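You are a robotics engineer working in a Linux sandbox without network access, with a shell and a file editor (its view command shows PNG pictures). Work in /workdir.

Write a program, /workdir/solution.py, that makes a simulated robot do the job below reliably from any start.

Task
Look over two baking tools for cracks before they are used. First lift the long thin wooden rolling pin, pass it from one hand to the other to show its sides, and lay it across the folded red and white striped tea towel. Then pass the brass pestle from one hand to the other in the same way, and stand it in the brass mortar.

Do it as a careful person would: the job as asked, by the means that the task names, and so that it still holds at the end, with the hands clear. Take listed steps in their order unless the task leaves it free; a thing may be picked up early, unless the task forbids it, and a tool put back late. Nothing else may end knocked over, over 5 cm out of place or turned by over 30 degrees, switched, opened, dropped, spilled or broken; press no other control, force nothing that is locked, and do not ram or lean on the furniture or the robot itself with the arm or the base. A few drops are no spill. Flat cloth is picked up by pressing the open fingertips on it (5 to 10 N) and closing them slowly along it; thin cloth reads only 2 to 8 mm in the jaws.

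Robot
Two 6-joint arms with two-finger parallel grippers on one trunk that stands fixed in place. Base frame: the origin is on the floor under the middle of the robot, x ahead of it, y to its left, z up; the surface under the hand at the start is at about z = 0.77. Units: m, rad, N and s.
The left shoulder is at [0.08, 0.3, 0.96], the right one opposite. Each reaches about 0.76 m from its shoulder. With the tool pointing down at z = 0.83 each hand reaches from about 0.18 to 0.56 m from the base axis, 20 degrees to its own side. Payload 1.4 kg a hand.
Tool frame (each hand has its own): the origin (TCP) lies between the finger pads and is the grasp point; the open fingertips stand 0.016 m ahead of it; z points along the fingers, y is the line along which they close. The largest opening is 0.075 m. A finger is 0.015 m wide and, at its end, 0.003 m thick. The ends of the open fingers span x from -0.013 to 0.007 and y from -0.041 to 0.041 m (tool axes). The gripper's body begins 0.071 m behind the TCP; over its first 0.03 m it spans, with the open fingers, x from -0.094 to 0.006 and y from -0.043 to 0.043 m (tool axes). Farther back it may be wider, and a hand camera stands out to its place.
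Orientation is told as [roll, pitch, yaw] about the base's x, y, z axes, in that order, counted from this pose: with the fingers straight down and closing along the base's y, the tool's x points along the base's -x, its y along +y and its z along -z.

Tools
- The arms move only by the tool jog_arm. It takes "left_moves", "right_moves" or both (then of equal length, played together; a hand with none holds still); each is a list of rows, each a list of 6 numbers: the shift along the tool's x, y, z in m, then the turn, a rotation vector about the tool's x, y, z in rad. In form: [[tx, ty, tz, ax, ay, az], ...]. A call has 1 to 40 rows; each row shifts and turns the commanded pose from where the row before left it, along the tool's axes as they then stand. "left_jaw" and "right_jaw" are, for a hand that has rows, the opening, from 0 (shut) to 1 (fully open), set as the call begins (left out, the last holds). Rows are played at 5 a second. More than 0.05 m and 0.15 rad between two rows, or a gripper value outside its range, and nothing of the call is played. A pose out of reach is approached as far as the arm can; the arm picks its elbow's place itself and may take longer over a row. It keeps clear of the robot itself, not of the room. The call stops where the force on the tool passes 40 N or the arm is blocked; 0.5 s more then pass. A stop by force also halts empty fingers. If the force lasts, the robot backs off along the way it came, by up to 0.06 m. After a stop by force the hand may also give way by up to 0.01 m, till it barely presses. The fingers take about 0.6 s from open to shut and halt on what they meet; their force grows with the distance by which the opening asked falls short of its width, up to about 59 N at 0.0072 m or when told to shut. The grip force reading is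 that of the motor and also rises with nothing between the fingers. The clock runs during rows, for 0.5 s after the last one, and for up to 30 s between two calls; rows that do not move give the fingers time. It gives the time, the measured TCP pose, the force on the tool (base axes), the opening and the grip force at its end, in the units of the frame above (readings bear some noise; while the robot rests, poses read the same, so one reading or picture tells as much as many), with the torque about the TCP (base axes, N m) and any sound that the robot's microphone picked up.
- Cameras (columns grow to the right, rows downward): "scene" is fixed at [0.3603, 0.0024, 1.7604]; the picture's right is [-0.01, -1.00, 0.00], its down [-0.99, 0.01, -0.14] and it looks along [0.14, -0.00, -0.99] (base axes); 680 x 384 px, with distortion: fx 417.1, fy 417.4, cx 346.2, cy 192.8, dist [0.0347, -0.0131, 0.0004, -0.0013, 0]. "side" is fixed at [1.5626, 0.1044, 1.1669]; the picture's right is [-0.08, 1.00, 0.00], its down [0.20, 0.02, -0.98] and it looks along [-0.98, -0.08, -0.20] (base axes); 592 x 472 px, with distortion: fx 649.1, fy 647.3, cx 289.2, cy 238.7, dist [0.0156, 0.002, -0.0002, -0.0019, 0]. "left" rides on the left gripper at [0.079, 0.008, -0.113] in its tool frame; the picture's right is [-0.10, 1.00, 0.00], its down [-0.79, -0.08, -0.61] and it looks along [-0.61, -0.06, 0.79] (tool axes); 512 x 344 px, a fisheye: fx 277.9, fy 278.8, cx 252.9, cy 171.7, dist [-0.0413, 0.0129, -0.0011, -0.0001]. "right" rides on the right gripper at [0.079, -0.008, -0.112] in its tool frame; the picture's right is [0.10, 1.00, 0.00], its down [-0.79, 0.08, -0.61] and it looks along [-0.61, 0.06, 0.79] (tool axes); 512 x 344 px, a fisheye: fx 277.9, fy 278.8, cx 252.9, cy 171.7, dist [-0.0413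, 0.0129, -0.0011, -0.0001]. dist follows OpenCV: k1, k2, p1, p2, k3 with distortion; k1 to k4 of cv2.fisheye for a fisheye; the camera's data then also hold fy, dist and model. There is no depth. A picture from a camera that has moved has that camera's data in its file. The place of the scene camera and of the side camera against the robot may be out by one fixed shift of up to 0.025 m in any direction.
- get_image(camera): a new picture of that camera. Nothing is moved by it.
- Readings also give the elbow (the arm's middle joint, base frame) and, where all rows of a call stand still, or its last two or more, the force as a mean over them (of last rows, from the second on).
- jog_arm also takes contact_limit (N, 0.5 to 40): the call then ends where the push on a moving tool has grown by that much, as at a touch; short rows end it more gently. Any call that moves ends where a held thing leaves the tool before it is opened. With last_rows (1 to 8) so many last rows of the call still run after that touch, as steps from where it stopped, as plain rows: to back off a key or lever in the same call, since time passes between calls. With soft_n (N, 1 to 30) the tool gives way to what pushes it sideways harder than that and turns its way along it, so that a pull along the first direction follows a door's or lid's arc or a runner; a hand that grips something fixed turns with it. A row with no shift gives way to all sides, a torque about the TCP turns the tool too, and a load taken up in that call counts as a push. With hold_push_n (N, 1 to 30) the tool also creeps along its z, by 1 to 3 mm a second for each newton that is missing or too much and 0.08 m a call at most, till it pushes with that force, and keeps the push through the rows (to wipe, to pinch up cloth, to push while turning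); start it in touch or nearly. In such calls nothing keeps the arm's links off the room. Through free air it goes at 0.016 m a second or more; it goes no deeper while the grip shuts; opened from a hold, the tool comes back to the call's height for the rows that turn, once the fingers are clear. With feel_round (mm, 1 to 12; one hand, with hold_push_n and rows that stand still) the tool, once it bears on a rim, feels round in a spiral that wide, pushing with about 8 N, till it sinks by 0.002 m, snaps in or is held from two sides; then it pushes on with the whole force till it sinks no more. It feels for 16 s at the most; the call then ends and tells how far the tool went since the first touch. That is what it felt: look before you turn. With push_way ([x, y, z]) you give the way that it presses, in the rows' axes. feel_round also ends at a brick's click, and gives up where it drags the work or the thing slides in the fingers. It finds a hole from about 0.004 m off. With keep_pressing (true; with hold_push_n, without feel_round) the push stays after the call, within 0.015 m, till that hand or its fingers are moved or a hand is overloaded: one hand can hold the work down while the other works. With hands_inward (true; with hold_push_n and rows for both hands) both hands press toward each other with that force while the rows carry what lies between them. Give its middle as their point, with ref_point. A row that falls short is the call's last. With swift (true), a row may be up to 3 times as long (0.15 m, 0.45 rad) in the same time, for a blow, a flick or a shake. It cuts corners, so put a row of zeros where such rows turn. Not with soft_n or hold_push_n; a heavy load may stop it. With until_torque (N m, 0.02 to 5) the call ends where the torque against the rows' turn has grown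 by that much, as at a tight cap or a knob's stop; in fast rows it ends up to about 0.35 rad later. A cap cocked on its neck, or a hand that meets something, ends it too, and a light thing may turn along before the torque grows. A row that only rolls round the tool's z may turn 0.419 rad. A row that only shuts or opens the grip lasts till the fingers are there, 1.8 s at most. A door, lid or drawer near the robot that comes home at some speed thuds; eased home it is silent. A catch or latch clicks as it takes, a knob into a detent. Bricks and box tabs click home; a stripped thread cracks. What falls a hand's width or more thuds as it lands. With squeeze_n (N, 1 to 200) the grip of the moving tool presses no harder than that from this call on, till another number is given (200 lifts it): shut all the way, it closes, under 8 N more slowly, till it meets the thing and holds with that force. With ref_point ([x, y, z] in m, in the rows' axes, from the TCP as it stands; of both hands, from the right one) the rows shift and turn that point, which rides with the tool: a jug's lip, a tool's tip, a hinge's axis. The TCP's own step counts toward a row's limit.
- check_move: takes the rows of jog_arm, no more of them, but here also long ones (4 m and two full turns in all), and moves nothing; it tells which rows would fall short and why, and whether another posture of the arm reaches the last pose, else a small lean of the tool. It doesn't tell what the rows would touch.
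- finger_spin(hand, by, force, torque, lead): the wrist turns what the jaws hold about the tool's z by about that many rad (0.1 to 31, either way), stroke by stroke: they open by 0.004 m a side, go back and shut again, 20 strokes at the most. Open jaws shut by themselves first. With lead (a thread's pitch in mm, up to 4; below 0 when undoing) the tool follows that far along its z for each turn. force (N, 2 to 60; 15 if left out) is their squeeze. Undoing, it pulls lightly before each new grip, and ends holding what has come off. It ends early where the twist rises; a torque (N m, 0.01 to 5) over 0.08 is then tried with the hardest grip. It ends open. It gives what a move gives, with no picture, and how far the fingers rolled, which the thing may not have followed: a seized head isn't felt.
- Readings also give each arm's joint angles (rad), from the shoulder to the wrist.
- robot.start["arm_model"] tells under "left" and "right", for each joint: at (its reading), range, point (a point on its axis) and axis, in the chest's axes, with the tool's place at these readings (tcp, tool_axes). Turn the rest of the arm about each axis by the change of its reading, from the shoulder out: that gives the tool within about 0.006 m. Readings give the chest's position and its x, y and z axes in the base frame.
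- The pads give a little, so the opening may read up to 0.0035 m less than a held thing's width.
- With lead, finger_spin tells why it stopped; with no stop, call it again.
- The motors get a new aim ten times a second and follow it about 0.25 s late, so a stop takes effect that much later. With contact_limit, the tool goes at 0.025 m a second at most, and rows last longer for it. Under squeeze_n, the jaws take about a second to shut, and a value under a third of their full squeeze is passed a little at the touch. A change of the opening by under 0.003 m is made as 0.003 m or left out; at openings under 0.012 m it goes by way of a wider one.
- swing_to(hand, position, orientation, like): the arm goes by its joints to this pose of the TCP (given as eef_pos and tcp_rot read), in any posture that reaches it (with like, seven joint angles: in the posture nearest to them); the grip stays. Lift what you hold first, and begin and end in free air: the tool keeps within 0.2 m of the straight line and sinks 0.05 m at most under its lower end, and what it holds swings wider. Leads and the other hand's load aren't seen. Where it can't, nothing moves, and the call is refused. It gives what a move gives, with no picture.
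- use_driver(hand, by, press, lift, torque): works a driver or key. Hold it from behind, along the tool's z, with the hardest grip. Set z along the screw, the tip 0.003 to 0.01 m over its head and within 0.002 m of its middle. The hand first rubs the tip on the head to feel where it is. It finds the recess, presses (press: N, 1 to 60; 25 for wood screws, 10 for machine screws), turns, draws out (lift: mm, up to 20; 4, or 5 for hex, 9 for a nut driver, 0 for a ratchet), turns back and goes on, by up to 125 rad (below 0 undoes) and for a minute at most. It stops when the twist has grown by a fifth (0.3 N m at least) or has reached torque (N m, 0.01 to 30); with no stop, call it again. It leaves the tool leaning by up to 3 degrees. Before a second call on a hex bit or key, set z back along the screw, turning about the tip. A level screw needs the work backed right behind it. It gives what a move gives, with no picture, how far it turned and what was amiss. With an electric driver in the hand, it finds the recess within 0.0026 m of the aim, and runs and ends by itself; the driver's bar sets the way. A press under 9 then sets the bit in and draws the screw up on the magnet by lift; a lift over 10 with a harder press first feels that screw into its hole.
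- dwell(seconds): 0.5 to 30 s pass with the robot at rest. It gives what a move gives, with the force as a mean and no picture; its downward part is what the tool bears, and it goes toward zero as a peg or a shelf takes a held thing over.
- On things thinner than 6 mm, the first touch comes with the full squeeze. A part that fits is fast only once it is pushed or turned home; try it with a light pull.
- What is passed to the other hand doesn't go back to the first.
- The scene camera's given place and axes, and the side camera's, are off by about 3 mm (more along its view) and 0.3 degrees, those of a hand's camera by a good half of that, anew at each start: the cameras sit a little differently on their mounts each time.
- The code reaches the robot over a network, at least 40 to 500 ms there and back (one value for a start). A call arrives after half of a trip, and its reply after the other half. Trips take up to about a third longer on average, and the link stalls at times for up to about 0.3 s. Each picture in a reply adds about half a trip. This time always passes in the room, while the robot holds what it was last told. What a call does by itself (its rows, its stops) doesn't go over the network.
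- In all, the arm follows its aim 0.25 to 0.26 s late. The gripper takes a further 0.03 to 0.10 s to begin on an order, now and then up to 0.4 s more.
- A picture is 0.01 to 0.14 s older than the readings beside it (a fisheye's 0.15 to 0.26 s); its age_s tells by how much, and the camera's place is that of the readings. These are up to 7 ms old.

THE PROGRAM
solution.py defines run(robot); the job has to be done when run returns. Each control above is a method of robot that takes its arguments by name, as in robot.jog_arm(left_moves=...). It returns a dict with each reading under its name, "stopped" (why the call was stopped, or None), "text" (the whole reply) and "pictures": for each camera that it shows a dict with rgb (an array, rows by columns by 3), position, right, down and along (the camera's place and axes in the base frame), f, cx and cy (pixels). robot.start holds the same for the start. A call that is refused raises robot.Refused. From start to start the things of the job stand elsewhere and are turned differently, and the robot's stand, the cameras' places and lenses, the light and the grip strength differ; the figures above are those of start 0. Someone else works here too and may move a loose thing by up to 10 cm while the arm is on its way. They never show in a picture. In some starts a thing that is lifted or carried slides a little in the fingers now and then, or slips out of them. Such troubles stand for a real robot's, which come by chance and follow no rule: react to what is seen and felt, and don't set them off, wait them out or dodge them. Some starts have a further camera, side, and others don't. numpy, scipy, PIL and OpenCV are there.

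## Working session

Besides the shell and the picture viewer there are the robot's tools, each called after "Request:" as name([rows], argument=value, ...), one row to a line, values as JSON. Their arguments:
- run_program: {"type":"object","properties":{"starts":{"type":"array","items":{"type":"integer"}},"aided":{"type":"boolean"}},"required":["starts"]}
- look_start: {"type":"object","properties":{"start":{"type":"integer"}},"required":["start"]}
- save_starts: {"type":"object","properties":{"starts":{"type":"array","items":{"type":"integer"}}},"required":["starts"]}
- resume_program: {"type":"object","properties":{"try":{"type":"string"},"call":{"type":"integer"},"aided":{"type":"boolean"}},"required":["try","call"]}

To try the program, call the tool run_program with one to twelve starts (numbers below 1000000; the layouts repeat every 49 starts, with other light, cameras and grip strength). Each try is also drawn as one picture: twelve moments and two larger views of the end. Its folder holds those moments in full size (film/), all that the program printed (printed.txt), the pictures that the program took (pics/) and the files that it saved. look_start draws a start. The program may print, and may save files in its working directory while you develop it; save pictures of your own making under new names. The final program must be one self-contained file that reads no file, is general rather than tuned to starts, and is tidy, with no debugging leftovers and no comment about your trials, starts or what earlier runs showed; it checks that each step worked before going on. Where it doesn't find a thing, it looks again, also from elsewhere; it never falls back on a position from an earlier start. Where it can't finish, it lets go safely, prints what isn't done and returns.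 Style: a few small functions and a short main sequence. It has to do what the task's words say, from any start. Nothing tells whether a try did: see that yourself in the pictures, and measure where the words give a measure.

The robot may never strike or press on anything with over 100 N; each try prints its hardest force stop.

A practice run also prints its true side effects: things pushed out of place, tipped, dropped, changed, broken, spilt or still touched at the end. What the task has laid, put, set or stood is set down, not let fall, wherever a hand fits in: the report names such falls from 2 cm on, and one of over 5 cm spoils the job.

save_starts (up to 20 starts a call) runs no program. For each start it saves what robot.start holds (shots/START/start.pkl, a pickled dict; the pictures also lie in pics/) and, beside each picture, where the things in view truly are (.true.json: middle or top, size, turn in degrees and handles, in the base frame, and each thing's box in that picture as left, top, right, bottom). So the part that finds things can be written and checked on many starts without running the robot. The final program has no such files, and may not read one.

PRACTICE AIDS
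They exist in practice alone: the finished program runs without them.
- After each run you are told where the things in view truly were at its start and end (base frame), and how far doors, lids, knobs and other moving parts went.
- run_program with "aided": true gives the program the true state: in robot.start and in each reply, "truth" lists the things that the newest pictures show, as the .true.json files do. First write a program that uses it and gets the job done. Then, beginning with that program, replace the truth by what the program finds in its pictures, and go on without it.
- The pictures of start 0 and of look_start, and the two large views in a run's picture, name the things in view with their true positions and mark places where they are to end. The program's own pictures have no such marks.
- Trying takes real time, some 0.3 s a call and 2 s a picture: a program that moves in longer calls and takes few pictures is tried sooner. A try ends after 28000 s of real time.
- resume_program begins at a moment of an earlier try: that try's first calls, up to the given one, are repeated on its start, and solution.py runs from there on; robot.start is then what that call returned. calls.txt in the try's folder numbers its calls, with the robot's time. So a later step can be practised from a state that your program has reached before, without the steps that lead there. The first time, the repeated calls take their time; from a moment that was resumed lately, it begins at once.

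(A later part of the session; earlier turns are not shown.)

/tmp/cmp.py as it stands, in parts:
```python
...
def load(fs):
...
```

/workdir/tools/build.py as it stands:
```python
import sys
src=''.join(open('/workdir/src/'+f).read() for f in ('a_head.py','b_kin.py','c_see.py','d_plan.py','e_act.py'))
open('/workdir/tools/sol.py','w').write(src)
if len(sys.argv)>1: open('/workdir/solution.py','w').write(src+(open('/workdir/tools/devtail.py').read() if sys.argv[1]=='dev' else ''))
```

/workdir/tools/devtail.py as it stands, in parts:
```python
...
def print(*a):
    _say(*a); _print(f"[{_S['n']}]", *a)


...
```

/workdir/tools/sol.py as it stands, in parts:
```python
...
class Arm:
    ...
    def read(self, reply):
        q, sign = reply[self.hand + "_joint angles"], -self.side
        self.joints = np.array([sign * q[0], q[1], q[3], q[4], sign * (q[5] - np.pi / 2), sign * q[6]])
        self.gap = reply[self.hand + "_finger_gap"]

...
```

```bash
cd /workdir && export OMP_NUM_THREADS=1 && python - <<'E'
import pickle,glob,re
import numpy as np
for r in ['018_start61','019_start1495','020_start2000','028_start19998','029_start20096']:
    L=pickle.load(open(f'runs/{r}/log.pkl','rb'))
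    txt=open(f'runs/{r}/dev.txt').read().split('\n')
    ns=[int(l[1:4]) for l in txt if 'slipped' in l]
    print('==',r,ns)
    for n in ns:
        for l in txt:
            if l and n-3<=int(l[1:4])<=n and ('clasp' in l or 'slide' in l or '!!' in l): print('   ',l[:260])
        for x in L:
            if x['kind']=='jog' and n-2<=x['n']<=n:
                rp=x['reply']
                print('  ',x['n'],rp['time'],len(x['args'].get('left_moves',[])),'pos',rp['left_eef_pos'],'gap',rp['left_finger_gap'],'gf',rp['left_gripper_force'],'F',rp['left_force'],'|',rp['text'].split('time:')[0][:200].replace('\n',' '))
E
```

```text
== 018_start61 [15, 29]
    [ 12  33.8] slide left miss[-2.1  0.6 -0.6][-0.3  0.1  0.3] F[-0.9 -0.4  1.8]
    [ 13  35.9] clasp left gap21.1 st-4 ln16.7 w1 off[1.4 0.  4.7] rol[402  66 781]h38 s-0.1 err[-1.5 -2.1  0.4] tilt1
    [ 14  39.8] slide left miss[-0.4  0.7 -0.4][ 0.1  0.4 -0.1] F[-2.1  1.4 -2.5]
    [ 15  45.0] !!  None
   13 35.9 5 pos [0.4172, 0.0581, 0.7928] gap 0.0211 gf 55.1 F [-0.3, -0.5, 2.2] | 
   14 39.8 13 pos [0.4127, 0.0556, 0.9022] gap 0.0211 gf 55.1 F [-2.1, 1.4, -2.5] | 
   15 45.0 20 pos [0.4894, 0.0597, 0.9902] gap 0.0 gf 42.0 F [2.8, -0.8, -0.4] | 
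    [ 27  76.4] slide left miss[-0.4  0.7 -1.5][-0.2 -0.1 -0.1] F[-0.8  0.   0.8]
    [ 28  78.2] clasp left gap21.1 st-8 ln19.3 w1 off[1.8 0.  5. ] rol[480  69 781]h40 s0.0 err[ 0.2 -1.2 -0.5] tilt68
    [ 29  81.2] !!  None
   27 76.4 5 pos [0.4925, 0.0593, 0.7942] gap 0.0499 gf 0.0 F [-0.8, 0.0, 0.8] | 
   28 78.2 5 pos [0.4919, 0.0589, 0.7934] gap 0.0211 gf 55.7 F [-4.9, 3.8, 0.8] | 
   29 81.2 14 pos [0.4892, 0.0557, 0.8525] gap 0.0 gf 41.7 F [0.0, -0.6, 0.1] | 
== 019_start1495 [14]
    [ 11  27.6] slide left miss[-0.9  1.   0.1][ 0.3  0.  -0.1] F[ 5.7 -2.4  0.8]
    [ 12  29.9] slide left miss[-1.5  1.6  1. ][ 0.2  0.2 -0.1] F[ 1.2 -2.2  2.8]
    [ 13  31.9] clasp left gap21.1 st-1 ln13.2 w-1 off[1.8 0.  7.6] rol[459  84 781]h46 s0.0 err[-1.2  1.9 -0.1] tilt1
    [ 14  34.4] !!  None
   12 29.9 9 pos [0.4734, 0.0854, 0.7876] gap 0.0499 gf 0.1 F [1.2, -2.2, 2.8] | 
   13 31.9 5 pos [0.4737, 0.0854, 0.7872] gap 0.0211 gf 54.1 F [-5.0, 1.1, 1.0] | 
   14 34.4 13 pos [0.4605, 0.0827, 0.8648] gap 0.0 gf 41.2 F [0.2, 0.7, -2.6] | 
== 020_start2000 [15]
    [ 13  33.2] slide left miss[ 1.3  0.3 -2.1][-0.1 -0.1  0.2] F[ 5.7 -3.7  1.4]
    [ 14  35.2] clasp left gap21.0 st3 ln19.2 w-1 off[1.9 0.  5.5] rol[556  -9 781]h133 s0.0 err[-1.   0.6  0.1] tilt1
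    [ 15  37.9] !!  None
   13 33.2 5 pos [0.5376, -0.0315, 0.7992] gap 0.0501 gf 0.1 F [5.7, -3.7, 1.4] | 
   14 35.2 5 pos [0.5374, -0.0317, 0.799] gap 0.021 gf 53.2 F [6.9, -4.8, 2.1] | 
   15 37.9 13 pos [0.5294, -0.0234, 0.864] gap 0.0 gf 41.0 F [-1.1, 0.9, -0.5] | 
== 028_start19998 [20]
    [ 18  44.5] slide left miss[-1.8  0.3 -2.7][ 0.1  0.5 -0. ] F[ 3.7 -2.4  1. ]
    [ 19  46.3] clasp left gap20.9 st11 ln23.6 w-1 off[1.5 0.  3.5] rol[545 -56 781]h121 s0.0 err[0.2 2.2 0.1] tilt0
    [ 20  49.0] !!  None
   18 44.5 5 pos [0.53, -0.0599, 0.7992] gap 0.0502 gf 0.1 F [3.7, -2.4, 1.0] | 
   19 46.3 5 pos [0.5276, -0.0595, 0.7987] gap 0.0209 gf 55.4 F [-5.4, 3.5, -0.1] | 
   20 49.0 13 pos [0.5185, -0.0486, 0.8699] gap 0.0 gf 28.6 F [-3.5, 2.8, -0.4] | 
== 029_start20096 [14]
    [ 12  30.7] slide left miss[0.2 0.5 0.8][ 0.1 -0.1  0. ] F[-9.3  6.8 -0.2]
    [ 13  32.7] clasp left gap20.9 st8 ln23.9 w-1 off[3.2 0.  7.3] rol[520 -56 780]h122 s0.1 err[ 0.7  0.5 -0.7] tilt3
    [ 14  35.1] !!  None
   12 30.7 5 pos [0.532, -0.0573, 0.7997] gap 0.0499 gf 0.0 F [-9.3, 6.8, -0.2] | 
   13 32.7 5 pos [0.5286, -0.0601, 0.7986] gap 0.0209 gf 54.8 F [-3.4, 1.9, 0.2] | 
   14 35.1 13 pos [0.5196, -0.0517, 0.8564] gap 0.0 gf 39.9 F [0.4, -0.5, 1.7] | 
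```

```bash
cd /workdir && export OMP_NUM_THREADS=1 && python tools/build.py final && cmp solution.py solution_029.py && echo same
```

```text
same
```

Request:
run_program(starts=[30036,30037,30038,30039,30040,30041,30042,30043,30044,30045,30046,30047])

```text
start 30036: the program ran to its end; ended at 244 s after 92 calls; force stops 0; side effects: none; picture: runs/032_start30036/film.png
truly, at the start (base frame, m): thin rolling pin middle [0.558, -0.081, 0.781], turned -36.0 degrees; folded tea towel middle [0.507, -0.317, 0.778], turned 143.0 degrees; brass pestle middle [0.665, 0.028, 0.784], turned 45.0 degrees; brass mortar middle [0.741, -0.076, 0.808], turned 45.0 degrees; side stand middle [3.98, 1.533, 0.36], turned -45.0 degrees; paste bowl middle [0.53, -0.53, 0.795], turned 45.0 degrees; bean pot middle [0.686, -0.431, 0.8], turned 45.0 degrees; sponge middle [0.233, -0.587, 0.786]; red pepper middle [0.368, -0.642, 0.789], turned 50.0 degrees; red pepper middle [0.402, -0.676, 0.789], turned 47.0 degrees; small steel bowl middle [0.785, -0.332, 0.79], turned 45.0 degrees; red pepper middle [0.314, -0.696, 0.789], turned 44.0 degrees; enamel tray middle [0.375, -0.703, 0.78], turned 45.0 degrees; tea spoon middle [0.7, -0.573, 0.772], turned 45.0 degrees; red pepper middle [0.435, -0.711, 0.789], turned 47.0 degrees; red pepper middle [0.349, -0.728, 0.789], turned 44.0 degrees
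truly, at the end (base frame, m): thin rolling pin middle [0.507, -0.321, 0.797], turned 68.0 degrees; folded tea towel middle [0.507, -0.318, 0.778], turned 143.0 degrees; brass pestle middle [0.743, -0.08, 0.865], turned -27.0 degrees; brass mortar middle [0.741, -0.076, 0.808], turned 45.0 degrees; side stand middle [3.98, 1.533, 0.36], turned -45.0 degrees; sponge middle [0.233, -0.587, 0.786]; red pepper middle [0.368, -0.642, 0.789], turned 50.0 degrees; paste bowl middle [0.53, -0.53, 0.795], turned 45.0 degrees; red pepper middle [0.402, -0.676, 0.789], turned 47.0 degrees; red pepper middle [0.314, -0.696, 0.789], turned 44.0 degrees; enamel tray middle [0.375, -0.703, 0.78], turned 45.0 degrees; red pepper middle [0.349, -0.728, 0.789], turned 44.0 degrees; red pepper middle [0.435, -0.711, 0.789], turned 47.0 degrees; red pepper middle [0.383, -0.762, 0.789], turned 39.0 degrees; bean pot middle [0.686, -0.431, 0.8], turned 45.0 degrees
Trouble: the rolling pin slipped out of the left hand

start 30037: the program ran to its end; ended at 220 s after 85 calls; force stops 0; side effects: none; picture: runs/032_start30037/film.png
truly, at the start (base frame, m): thin rolling pin middle [0.467, 0.111, 0.781], turned 54.0 degrees; folded tea towel middle [0.456, -0.158, 0.778], turned -127.0 degrees; brass pestle middle [0.7, 0.134, 0.784], turned 45.0 degrees; brass mortar middle [0.677, -0.008, 0.808], turned -122.0 degrees; side stand middle [4.015, 1.639, 0.36], turned -45.0 degrees; paste bowl middle [0.566, -0.424, 0.795], turned 45.0 degrees; sponge middle [0.269, -0.481, 0.786]; red pepper middle [0.403, -0.536, 0.789], turned 50.0 degrees; red pepper middle [0.437, -0.57, 0.789], turned 47.0 degrees; red pepper middle [0.349, -0.59, 0.789], turned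 44.0 degrees; enamel tray middle [0.41, -0.597, 0.78], turned 45.0 degrees; red pepper middle [0.47, -0.604, 0.789], turned 47.0 degrees; bean pot middle [0.721, -0.325, 0.8], turned 45.0 degrees; red pepper middle [0.385, -0.622, 0.789], turned 44.0 degrees; red pepper middle [0.419, -0.656, 0.789], turned 39.0 degrees; tea spoon middle [0.735, -0.467, 0.772], turned 45.0 degrees
truly, at the end (base frame, m): thin rolling pin middle [0.458, -0.154, 0.797], turned 147.0 degrees; folded tea towel middle [0.456, -0.158, 0.778], turned -128.0 degrees; brass pestle middle [0.679, -0.006, 0.865], turned -27.0 degrees; brass mortar middle [0.677, -0.008, 0.808], turned -122.0 degrees; side stand middle [4.015, 1.639, 0.36], turned -45.0 degrees; sponge middle [0.269, -0.481, 0.786]; red pepper middle [0.403, -0.536, 0.789], turned 50.0 degrees; red pepper middle [0.349, -0.59, 0.789], turned 44.0 degrees; red pepper middle [0.437, -0.57, 0.789], turned 47.0 degrees; enamel tray middle [0.41, -0.597, 0.78], turned 45.0 degrees; red pepper middle [0.385, -0.622, 0.789], turned 44.0 degrees; paste bowl middle [0.566, -0.424, 0.795], turned 45.0 degrees; red pepper middle [0.47, -0.604, 0.789], turned 47.0 degrees; red pepper middle [0.419, -0.656, 0.789], turned 39.0 degrees

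start 30038: the program ran to its end; ended at 212 s after 87 calls; force stops 0; side effects: none; picture: runs/032_start30038/film.png
truly, at the start (base frame, m): thin rolling pin middle [0.5, 0.03, 0.781], turned -132.0 degrees; folded tea towel middle [0.486, -0.233, 0.778], turned -36.0 degrees; brass pestle middle [0.7, 0.063, 0.784], turned 45.0 degrees; brass mortar middle [0.746, -0.152, 0.808], turned -153.0 degrees; side stand middle [4.015, 1.568, 0.36], turned -45.0 degrees; paste bowl middle [0.566, -0.495, 0.795], turned 45.0 degrees; sponge middle [0.269, -0.552, 0.786]; red pepper middle [0.403, -0.607, 0.789], turned 50.0 degrees; bean pot middle [0.721, -0.396, 0.8], turned 45.0 degrees; red pepper middle [0.437, -0.64, 0.789], turned 47.0 degrees; red pepper middle [0.349, -0.66, 0.789], turned 44.0 degrees; enamel tray middle [0.41, -0.668, 0.78], turned 45.0 degrees; red pepper middle [0.47, -0.675, 0.789], turned 47.0 degrees; red pepper middle [0.385, -0.693, 0.789], turned 44.0 degrees; tea spoon middle [0.735, -0.538, 0.772], turned 45.0 degrees; small steel bowl middle [0.82, -0.297, 0.79], turned 45.0 degrees
truly, at the end (base frame, m): thin rolling pin middle [0.487, -0.24, 0.797], turned 130.0 degrees; folded tea towel middle [0.487, -0.233, 0.778], turned -35.0 degrees; brass pestle middle [0.744, -0.155, 0.865], turned -51.0 degrees; brass mortar middle [0.746, -0.152, 0.808], turned -153.0 degrees; side stand middle [4.015, 1.568, 0.36], turned -45.0 degrees; sponge middle [0.269, -0.552, 0.786]; red pepper middle [0.403, -0.607, 0.789], turned 50.0 degrees; red pepper middle [0.349, -0.66, 0.789], turned 44.0 degrees; red pepper middle [0.437, -0.64, 0.789], turned 47.0 degrees; paste bowl middle [0.566, -0.495, 0.795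], turned 45.0 degrees; enamel tray middle [0.41, -0.668, 0.78], turned 45.0 degrees; red pepper middle [0.385, -0.693, 0.789], turned 44.0 degrees; red pepper middle [0.47, -0.675, 0.789], turned 47.0 degrees; red pepper middle [0.419, -0.727, 0.789], turned 39.0 degrees

start 30039: the program ran to its end; ended at 225 s after 87 calls; force stops 0; side effects: none; picture: runs/032_start30039/film.png
truly, at the start (base frame, m): thin rolling pin middle [0.465, 0.03, 0.781], turned 45.0 degrees; folded tea towel middle [0.549, -0.226, 0.778], turned 108.0 degrees; brass pestle middle [0.63, 0.063, 0.784], turned 45.0 degrees; brass mortar middle [0.705, -0.041, 0.808], turned 45.0 degrees; side stand middle [3.944, 1.568, 0.36], turned -45.0 degrees; paste bowl middle [0.495, -0.495, 0.795], turned 45.0 degrees; bean pot middle [0.651, -0.396, 0.8], turned 45.0 degrees; red pepper middle [0.332, -0.607, 0.789], turned 50.0 degrees; sponge middle [0.198, -0.552, 0.786]; red pepper middle [0.367, -0.64, 0.789], turned 47.0 degrees; small steel bowl middle [0.75, -0.297, 0.79], turned 45.0 degrees; tea spoon middle [0.665, -0.538, 0.772], turned 45.0 degrees; red pepper middle [0.4, -0.675, 0.789], turned 47.0 degrees; enamel tray middle [0.339, -0.668, 0.78], turned 45.0 degrees; red pepper middle [0.279, -0.66, 0.789], turned 44.0 degrees; red pepper middle [0.314, -0.693, 0.789], turned 44.0 degrees
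truly, at the end (base frame, m): thin rolling pin middle [0.548, -0.224, 0.797], turned -171.0 degrees; folded tea towel middle [0.55, -0.226, 0.778], turned 108.0 degrees; brass pestle middle [0.706, -0.043, 0.865], turned -57.0 degrees; brass mortar middle [0.705, -0.041, 0.808], turned 45.0 degrees; side stand middle [3.944, 1.568, 0.36], turned -45.0 degrees; sponge middle [0.198, -0.552, 0.786]; red pepper middle [0.332, -0.607, 0.789], turned 50.0 degrees; paste bowl middle [0.495, -0.495, 0.795], turned 45.0 degrees; red pepper middle [0.367, -0.64, 0.789], turned 47.0 degrees; red pepper middle [0.279, -0.66, 0.789], turned 44.0 degrees; enamel tray middle [0.339, -0.668, 0.78], turned 45.0 degrees; red pepper middle [0.4, -0.675, 0.789], turned 47.0 degrees; red pepper middle [0.314, -0.693, 0.789], turned 44.0 degrees; red pepper middle [0.348, -0.727, 0.789], turned 39.0 degrees; bean pot middle [0.651, -0.396, 0.8], turned 45.0 degrees; tea spoon middle [0.665, -0.538, 0.772], turned 45.0 degrees

start 30040: the program ran to its end; ended at 228 s after 82 calls; force stops 0; side effects: none; picture: runs/032_start30040/film.png
truly, at the start (base frame, m): thin rolling pin middle [0.536, 0.03, 0.781], turned 45.0 degrees; folded tea towel middle [0.543, -0.157, 0.778], turned -130.0 degrees; brass pestle middle [0.701, 0.063, 0.784], turned 45.0 degrees; brass mortar middle [0.732, -0.117, 0.808], turned 63.0 degrees; side stand middle [4.015, 1.568, 0.36], turned -45.0 degrees; paste bowl middle [0.566, -0.495, 0.795], turned 45.0 degrees; sponge middle [0.269, -0.552, 0.786]; red pepper middle [0.403, -0.607, 0.789], turned 50.0 degrees; bean pot middle [0.721, -0.396, 0.8], turned 45.0 degrees; red pepper middle [0.437, -0.64, 0.789],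 turned 47.0 degrees; red pepper middle [0.349, -0.66, 0.789], turned 44.0 degrees; enamel tray middle [0.41, -0.668, 0.78], turned 45.0 degrees; red pepper middle [0.47, -0.675, 0.789], turned 47.0 degrees; red pepper middle [0.385, -0.693, 0.789], turned 44.0 degrees; tea spoon middle [0.735, -0.538, 0.772], turned 45.0 degrees; small steel bowl middle [0.82, -0.297, 0.79], turned 45.0 degrees
truly, at the end (base frame, m): thin rolling pin middle [0.542, -0.16, 0.797], turned 133.0 degrees; folded tea towel middle [0.543, -0.157, 0.778], turned -130.0 degrees; brass pestle middle [0.732, -0.121, 0.865], turned -47.0 degrees; brass mortar middle [0.732, -0.117, 0.808], turned 63.0 degrees; side stand middle [4.015, 1.568, 0.36], turned -45.0 degrees; sponge middle [0.269, -0.552, 0.786]; red pepper middle [0.403, -0.607, 0.789], turned 50.0 degrees; red pepper middle [0.349, -0.66, 0.789], turned 44.0 degrees; red pepper middle [0.437, -0.64, 0.789], turned 47.0 degrees; paste bowl middle [0.566, -0.495, 0.795], turned 45.0 degrees; enamel tray middle [0.41, -0.668, 0.78], turned 45.0 degrees; red pepper middle [0.385, -0.693, 0.789], turned 44.0 degrees; red pepper middle [0.47, -0.675, 0.789], turned 47.0 degrees; red pepper middle [0.419, -0.727, 0.789], turned 39.0 degrees

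start 30041: the program ran to its end; ended at 373 s after 134 calls; force stops 0; side effects: none; picture: runs/032_start30041/film.png
truly, at the start (base frame, m): thin rolling pin middle [0.48, 0.039, 0.781], turned -133.0 degrees; folded tea towel middle [0.66, -0.07, 0.778], turned -173.0 degrees; brass pestle middle [0.432, 0.135, 0.784], turned 135.0 degrees; brass mortar middle [0.536, 0.21, 0.808], turned 135.0 degrees; tea glass middle [0.382, 0.382, 0.813], turned 135.0 degrees; garlic clove middle [0.521, 0.324, 0.777], turned -105.0 degrees; tea glass middle [0.304, 0.431, 0.813], turned 135.0 degrees; garlic clove middle [0.546, 0.3, 0.777], turned -125.0 degrees; garlic clove middle [0.571, 0.276, 0.777], turned -145.0 degrees; juice jug middle [0.53, 0.461, 0.815], turned -165.0 degrees; pomegranate half middle [0.438, 0.566, 0.792], turned 135.0 degrees; tea saucer middle [0.219, 0.516, 0.778], turned 169.0 degrees; ground coffee pot middle [0.693, 0.382, 0.795], turned -45.0 degrees; pomegranate half middle [0.368, 0.615, 0.792], turned 135.0 degrees; pomegranate half middle [0.509, 0.622, 0.792], turned 135.0 degrees; pomegranate half middle [0.435, 0.668, 0.792], turned 135.0 degrees
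truly, at the end (base frame, m): thin rolling pin middle [0.65, -0.072, 0.797], turned -171.0 degrees; folded tea towel middle [0.66, -0.07, 0.778], turned -173.0 degrees; brass pestle middle [0.432, 0.135, 0.784], turned 135.0 degrees; brass mortar middle [0.536, 0.21, 0.808], turned 135.0 degrees; tea glass middle [0.304, 0.431, 0.813], turned 135.0 degrees; tea glass middle [0.382, 0.382, 0.813], turned 135.0 degrees; tea saucer middle [0.219, 0.516, 0.778], turned 169.0 degrees; pomegranate half middle [0.438, 0.566, 0.792], turned 135.0 degrees; pomegranate half middle [0.368, 0.615, 0.792], turned 135.0 degrees; juice jug middle [0.53, 0.461, 0.815], turned -165.0 degrees; garlic clove middle [0.521, 0.324, 0.777], turned -105.0 degrees; coffee cup middle [0.118, 0.591, 0.796], turned -165.0 degrees; garlic clove middle [0.546, 0.3, 0.777], turned -125.0 degrees; walnut middle [0.247, 0.686, 0.785], turned -150.0 degrees; pomegranate half middle [0.435, 0.668, 0.792], turned 135.0 degrees; garlic clove middle [0.571, 0.276, 0.777], turned -145.0 degrees
Trouble: the rolling pin is no longer where it was
Trouble: the rolling pin is no longer where it was
Trouble: the rolling pin is no longer where it was
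Trouble: the rolling pin is no longer where it was
Trouble: the rolling pin is no longer where it was
Trouble: the rolling pin is no longer where it was
Trouble: the rolling pin is no longer where it was
Trouble: the rolling pin is no longer where it was
Trouble: the rolling pin is no longer where it was
Trouble: the rolling pin is no longer where it was
Trouble: the rolling pin is no longer where it was
Not done: the pestle has not been passed over and put in its place.

start 30042: the program ran to its end; ended at 235 s after 83 calls; force stops 0; side effects: none; picture: runs/032_start30042/film.png
truly, at the start (base frame, m): thin rolling pin middle [0.501, -0.006, 0.781], turned 45.0 degrees; folded tea towel middle [0.508, -0.219, 0.778], turned 105.0 degrees; brass pestle middle [0.665, 0.028, 0.784], turned 45.0 degrees; brass mortar middle [0.714, -0.165, 0.808], turned 134.0 degrees; side stand middle [3.98, 1.533, 0.36], turned -45.0 degrees; paste bowl middle [0.53, -0.53, 0.795], turned 45.0 degrees; bean pot middle [0.686, -0.431, 0.8], turned 45.0 degrees; sponge middle [0.233, -0.587, 0.786]; red pepper middle [0.368, -0.642, 0.789], turned 50.0 degrees; red pepper middle [0.402, -0.676, 0.789], turned 47.0 degrees; small steel bowl middle [0.785, -0.332, 0.79], turned 45.0 degrees; red pepper middle [0.314, -0.696, 0.789], turned 44.0 degrees; enamel tray middle [0.375, -0.703, 0.78], turned 45.0 degrees; tea spoon middle [0.7, -0.573, 0.772], turned 45.0 degrees; red pepper middle [0.435, -0.711, 0.789], turned 47.0 degrees; red pepper middle [0.349, -0.728, 0.789], turned 44.0 degrees
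truly, at the end (base frame, m): thin rolling pin middle [0.504, -0.217, 0.797], turned 106.0 degrees; folded tea towel middle [0.508, -0.219, 0.778], turned 105.0 degrees; brass pestle middle [0.715, -0.167, 0.865], turned -2.0 degrees; brass mortar middle [0.714, -0.165, 0.808], turned 134.0 degrees; side stand middle [3.98, 1.533, 0.36], turned -45.0 degrees; sponge middle [0.233, -0.587, 0.786]; red pepper middle [0.368, -0.642, 0.789], turned 50.0 degrees; paste bowl middle [0.53, -0.53, 0.795], turned 45.0 degrees; red pepper middle [0.402, -0.676, 0.789], turned 47.0 degrees; red pepper middle [0.314, -0.696, 0.789], turned 44.0 degrees; enamel tray middle [0.375, -0.703, 0.78], turned 45.0 degrees; red pepper middle [0.349, -0.728, 0.789], turned 44.0 degrees; red pepper middle [0.435, -0.711, 0.789], turned 47.0 degrees; red pepper middle [0.383, -0.762, 0.789], turned 39.0 degrees; bean pot middle [0.686, -0.431, 0.8], turned 45.0 degrees

start 30043: the program ran to its end; ended at 221 s after 87 calls; force stops 0; side effects: none; picture: runs/032_start30043/film.png
truly, at the start (base frame, m): thin rolling pin middle [0.538, -0.052, 0.781], turned 122.0 degrees; folded tea towel middle [0.467, -0.264, 0.778], turned -114.0 degrees; brass pestle middle [0.7, 0.063, 0.784], turned 45.0 degrees; brass mortar middle [0.776, -0.041, 0.808], turned 45.0 degrees; side stand middle [4.015, 1.568, 0.36], turned -45.0 degrees; paste bowl middle [0.566, -0.495, 0.795], turned 45.0 degrees; sponge middle [0.269, -0.552, 0.786]; red pepper middle [0.403, -0.607, 0.789], turned 50.0 degrees; bean pot middle [0.721, -0.396, 0.8], turned 45.0 degrees; red pepper middle [0.437, -0.64, 0.789], turned 47.0 degrees; red pepper middle [0.349, -0.66, 0.789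], turned 44.0 degrees; enamel tray middle [0.41, -0.668, 0.78], turned 45.0 degrees; red pepper middle [0.47, -0.675, 0.789], turned 47.0 degrees; red pepper middle [0.385, -0.693, 0.789], turned 44.0 degrees; tea spoon middle [0.735, -0.538, 0.772], turned 45.0 degrees; small steel bowl middle [0.82, -0.297, 0.79], turned 45.0 degrees
truly, at the end (base frame, m): thin rolling pin middle [0.46, -0.261, 0.797], turned -24.0 degrees; folded tea towel middle [0.467, -0.264, 0.778], turned -114.0 degrees; brass pestle middle [0.766, -0.048, 0.865], turned -46.0 degrees; brass mortar middle [0.776, -0.041, 0.808], turned 45.0 degrees; side stand middle [4.015, 1.568, 0.36], turned -45.0 degrees; sponge middle [0.269, -0.552, 0.786]; red pepper middle [0.403, -0.607, 0.789], turned 50.0 degrees; red pepper middle [0.349, -0.66, 0.789], turned 44.0 degrees; red pepper middle [0.437, -0.64, 0.789], turned 47.0 degrees; paste bowl middle [0.566, -0.495, 0.795], turned 45.0 degrees; enamel tray middle [0.41, -0.668, 0.78], turned 45.0 degrees; red pepper middle [0.385, -0.693, 0.789], turned 44.0 degrees; red pepper middle [0.47, -0.675, 0.789], turned 47.0 degrees; red pepper middle [0.419, -0.727, 0.789], turned 39.0 degrees

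start 30044: the program ran to its end; ended at 208 s after 77 calls; force stops 0; side effects: none; picture: runs/032_start30044/film.png
truly, at the start (base frame, m): thin rolling pin middle [0.399, 0.144, 0.781], turned 0.0 degrees; folded tea towel middle [0.543, -0.176, 0.778], turned 23.0 degrees; brass pestle middle [0.45, 0.24, 0.784], turned 90.0 degrees; brass mortar middle [0.577, 0.22, 0.808], turned 90.0 degrees; tea glass middle [0.59, 0.45, 0.813], turned 90.0 degrees; garlic clove middle [0.648, 0.311, 0.777], turned -150.0 degrees; garlic clove middle [0.648, 0.276, 0.777], turned -170.0 degrees; garlic clove middle [0.649, 0.242, 0.777], turned 170.0 degrees; sponge middle [0.58, -0.5, 0.786]; tea glass middle [0.57, 0.54, 0.813], turned 90.0 degrees; red pepper middle [0.714, -0.444, 0.789], turned 95.0 degrees; paste bowl middle [0.75, -0.25, 0.795], turned 90.0 degrees; juice jug middle [0.751, 0.401, 0.815], turned 150.0 degrees; red pepper middle [0.714, -0.52, 0.789], turned 89.0 degrees; red pepper middle [0.762, -0.444, 0.789], turned 92.0 degrees; tea saucer middle [0.57, 0.66, 0.778], turned 124.0 degrees
truly, at the end (base frame, m): thin rolling pin middle [0.54, -0.18, 0.797], turned -162.0 degrees; folded tea towel middle [0.543, -0.176, 0.778], turned 23.0 degrees; brass pestle middle [0.58, 0.216, 0.865], turned -31.0 degrees; brass mortar middle [0.577, 0.22, 0.808], turned 90.0 degrees; side stand middle [1.73, 3.648, 0.36], turned 0.0 degrees; tea glass middle [0.59, 0.45, 0.813], turned 90.0 degrees; tea glass middle [0.57, 0.54, 0.813], turned 90.0 degrees; sponge middle [0.58, -0.5, 0.786]; garlic clove middle [0.648, 0.311, 0.777], turned -150.0 degrees; garlic clove middle [0.648, 0.276, 0.777], turned -170.0 degrees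; tea saucer middle [0.57, 0.66, 0.778], turned 124.0 degrees; garlic clove middle [0.649, 0.242, 0.777], turned 170.0 degrees

start 30045: the program ran to its end; ended at 235 s after 82 calls; force stops 0; side effects: none; picture: runs/032_start30045/film.png
truly, at the start (base frame, m): thin rolling pin middle [0.409, 0.042, 0.781], turned 50.0 degrees; folded tea towel middle [0.501, -0.246, 0.778], turned 53.0 degrees; brass pestle middle [0.594, 0.028, 0.784], turned 45.0 degrees; brass mortar middle [0.67, -0.076, 0.808], turned 45.0 degrees; side stand middle [3.909, 1.533, 0.36], turned -45.0 degrees; paste bowl middle [0.46, -0.53, 0.795], turned 45.0 degrees; bean pot middle [0.615, -0.431, 0.8], turned 45.0 degrees; small steel bowl middle [0.714, -0.332, 0.79], turned 45.0 degrees; red pepper middle [0.297, -0.642, 0.789], turned 50.0 degrees; tea spoon middle [0.629, -0.573, 0.772], turned 45.0 degrees; sponge middle [0.163, -0.587, 0.786]; red pepper middle [0.331, -0.676, 0.789], turned 47.0 degrees; garlic clove middle [0.736, -0.111, 0.777], turned 125.0 degrees; red pepper middle [0.364, -0.711, 0.789], turned 47.0 degrees; enamel tray middle [0.304, -0.703, 0.78], turned 45.0 degrees; garlic clove middle [0.76, -0.086, 0.777], turned 145.0 degrees
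truly, at the end (base frame, m): thin rolling pin middle [0.499, -0.246, 0.797], turned -37.0 degrees; folded tea towel middle [0.501, -0.246, 0.778], turned 53.0 degrees; brass pestle middle [0.671, -0.078, 0.865], turned -47.0 degrees; brass mortar middle [0.67, -0.076, 0.808], turned 45.0 degrees; side stand middle [3.909, 1.533, 0.36], turned -45.0 degrees; paste bowl middle [0.46, -0.53, 0.795], turned 45.0 degrees; sponge middle [0.163, -0.587, 0.786]; red pepper middle [0.297, -0.642, 0.789], turned 50.0 degrees; red pepper middle [0.331, -0.676, 0.789], turned 47.0 degrees; red pepper middle [0.243, -0.696, 0.789], turned 44.0 degrees; enamel tray middle [0.304, -0.703, 0.78], turned 45.0 degrees; bean pot middle [0.615, -0.431, 0.8], turned 45.0 degrees; red pepper middle [0.364, -0.711, 0.789], turned 47.0 degrees; red pepper middle [0.278, -0.728, 0.789], turned 44.0 degrees; red pepper middle [0.313, -0.762, 0.789], turned 39.0 degrees; tea spoon middle [0.629, -0.573, 0.772], turned 45.0 degrees

start 30046: the program ran to its end; ended at 234 s after 88 calls; force stops 0; side effects: none; picture: runs/032_start30046/film.png
truly, at the start (base frame, m): thin rolling pin middle [0.492, 0.017, 0.781], turned 43.0 degrees; folded tea towel middle [0.549, -0.19, 0.778], turned -49.0 degrees; brass pestle middle [0.665, 0.028, 0.784], turned 45.0 degrees; brass mortar middle [0.741, -0.076, 0.808], turned 45.0 degrees; side stand middle [3.98, 1.533, 0.36], turned -45.0 degrees; paste bowl middle [0.53, -0.53, 0.795], turned 45.0 degrees; bean pot middle [0.686, -0.431, 0.8], turned 45.0 degrees; sponge middle [0.233, -0.587, 0.786]; red pepper middle [0.368, -0.642, 0.789], turned 50.0 degrees; red pepper middle [0.402, -0.676, 0.789], turned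 47.0 degrees; small steel bowl middle [0.785, -0.332, 0.79], turned 45.0 degrees; red pepper middle [0.314, -0.696, 0.789], turned 44.0 degrees; enamel tray middle [0.375, -0.703, 0.78], turned 45.0 degrees; tea spoon middle [0.7, -0.573, 0.772], turned 45.0 degrees; red pepper middle [0.435, -0.711, 0.789], turned 47.0 degrees; red pepper middle [0.349, -0.728, 0.789], turned 44.0 degrees
truly, at the end (base frame, m): thin rolling pin middle [0.55, -0.186, 0.797], turned -50.0 degrees; folded tea towel middle [0.549, -0.19, 0.778], turned -49.0 degrees; brass pestle middle [0.738, -0.074, 0.865], turned -59.0 degrees; brass mortar middle [0.741, -0.076, 0.808], turned 45.0 degrees; side stand middle [3.98, 1.533, 0.36], turned -45.0 degrees; sponge middle [0.233, -0.587, 0.786]; red pepper middle [0.368, -0.642, 0.789], turned 50.0 degrees; paste bowl middle [0.53, -0.53, 0.795], turned 45.0 degrees; red pepper middle [0.402, -0.676, 0.789], turned 47.0 degrees; red pepper middle [0.314, -0.696, 0.789], turned 44.0 degrees; enamel tray middle [0.375, -0.703, 0.78], turned 45.0 degrees; red pepper middle [0.349, -0.728, 0.789], turned 44.0 degrees; red pepper middle [0.435, -0.711, 0.789], turned 47.0 degrees; red pepper middle [0.383, -0.762, 0.789], turned 39.0 degrees; bean pot middle [0.686, -0.431, 0.8], turned 45.0 degrees

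start 30047: the program ran to its end; ended at 226 s after 81 calls; force stops 0; side effects: none; picture: runs/032_start30047/film.png
truly, at the start (base frame, m): thin rolling pin middle [0.515, 0.04, 0.781], turned 44.0 degrees; folded tea towel middle [0.464, -0.266, 0.778], turned -169.0 degrees; brass pestle middle [0.665, 0.028, 0.784], turned 45.0 degrees; brass mortar middle [0.653, -0.128, 0.808], turned -15.0 degrees; side stand middle [3.98, 1.533, 0.36], turned -45.0 degrees; paste bowl middle [0.53, -0.53, 0.795], turned 45.0 degrees; bean pot middle [0.686, -0.431, 0.8], turned 45.0 degrees; sponge middle [0.233, -0.587, 0.786]; red pepper middle [0.368, -0.642, 0.789], turned 50.0 degrees; red pepper middle [0.402, -0.676, 0.789], turned 47.0 degrees; small steel bowl middle [0.785, -0.332, 0.79], turned 45.0 degrees; red pepper middle [0.314, -0.696, 0.789], turned 44.0 degrees; enamel tray middle [0.375, -0.703, 0.78], turned 45.0 degrees; red pepper middle [0.435, -0.711, 0.789], turned 47.0 degrees; tea spoon middle [0.7, -0.573, 0.772], turned 45.0 degrees; red pepper middle [0.349, -0.728, 0.789], turned 44.0 degrees
truly, at the end (base frame, m): thin rolling pin middle [0.463, -0.263, 0.797], turned 93.0 degrees; folded tea towel middle [0.464, -0.266, 0.778], turned -169.0 degrees; brass pestle middle [0.652, -0.128, 0.865], turned -69.0 degrees; brass mortar middle [0.653, -0.128, 0.808], turned -15.0 degrees; side stand middle [3.98, 1.533, 0.36], turned -45.0 degrees; sponge middle [0.233, -0.587, 0.786]; red pepper middle [0.368, -0.642, 0.789], turned 50.0 degrees; paste bowl middle [0.53, -0.53, 0.795], turned 45.0 degrees; red pepper middle [0.402, -0.676, 0.789], turned 47.0 degrees; red pepper middle [0.314, -0.696,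 0.789], turned 44.0 degrees; enamel tray middle [0.375, -0.703, 0.78], turned 45.0 degrees; red pepper middle [0.349, -0.728, 0.789], turned 44.0 degrees; red pepper middle [0.435, -0.711, 0.789], turned 47.0 degrees; red pepper middle [0.383, -0.762, 0.789], turned 39.0 degrees; bean pot middle [0.686, -0.431, 0.8], turned 45.0 degrees
```

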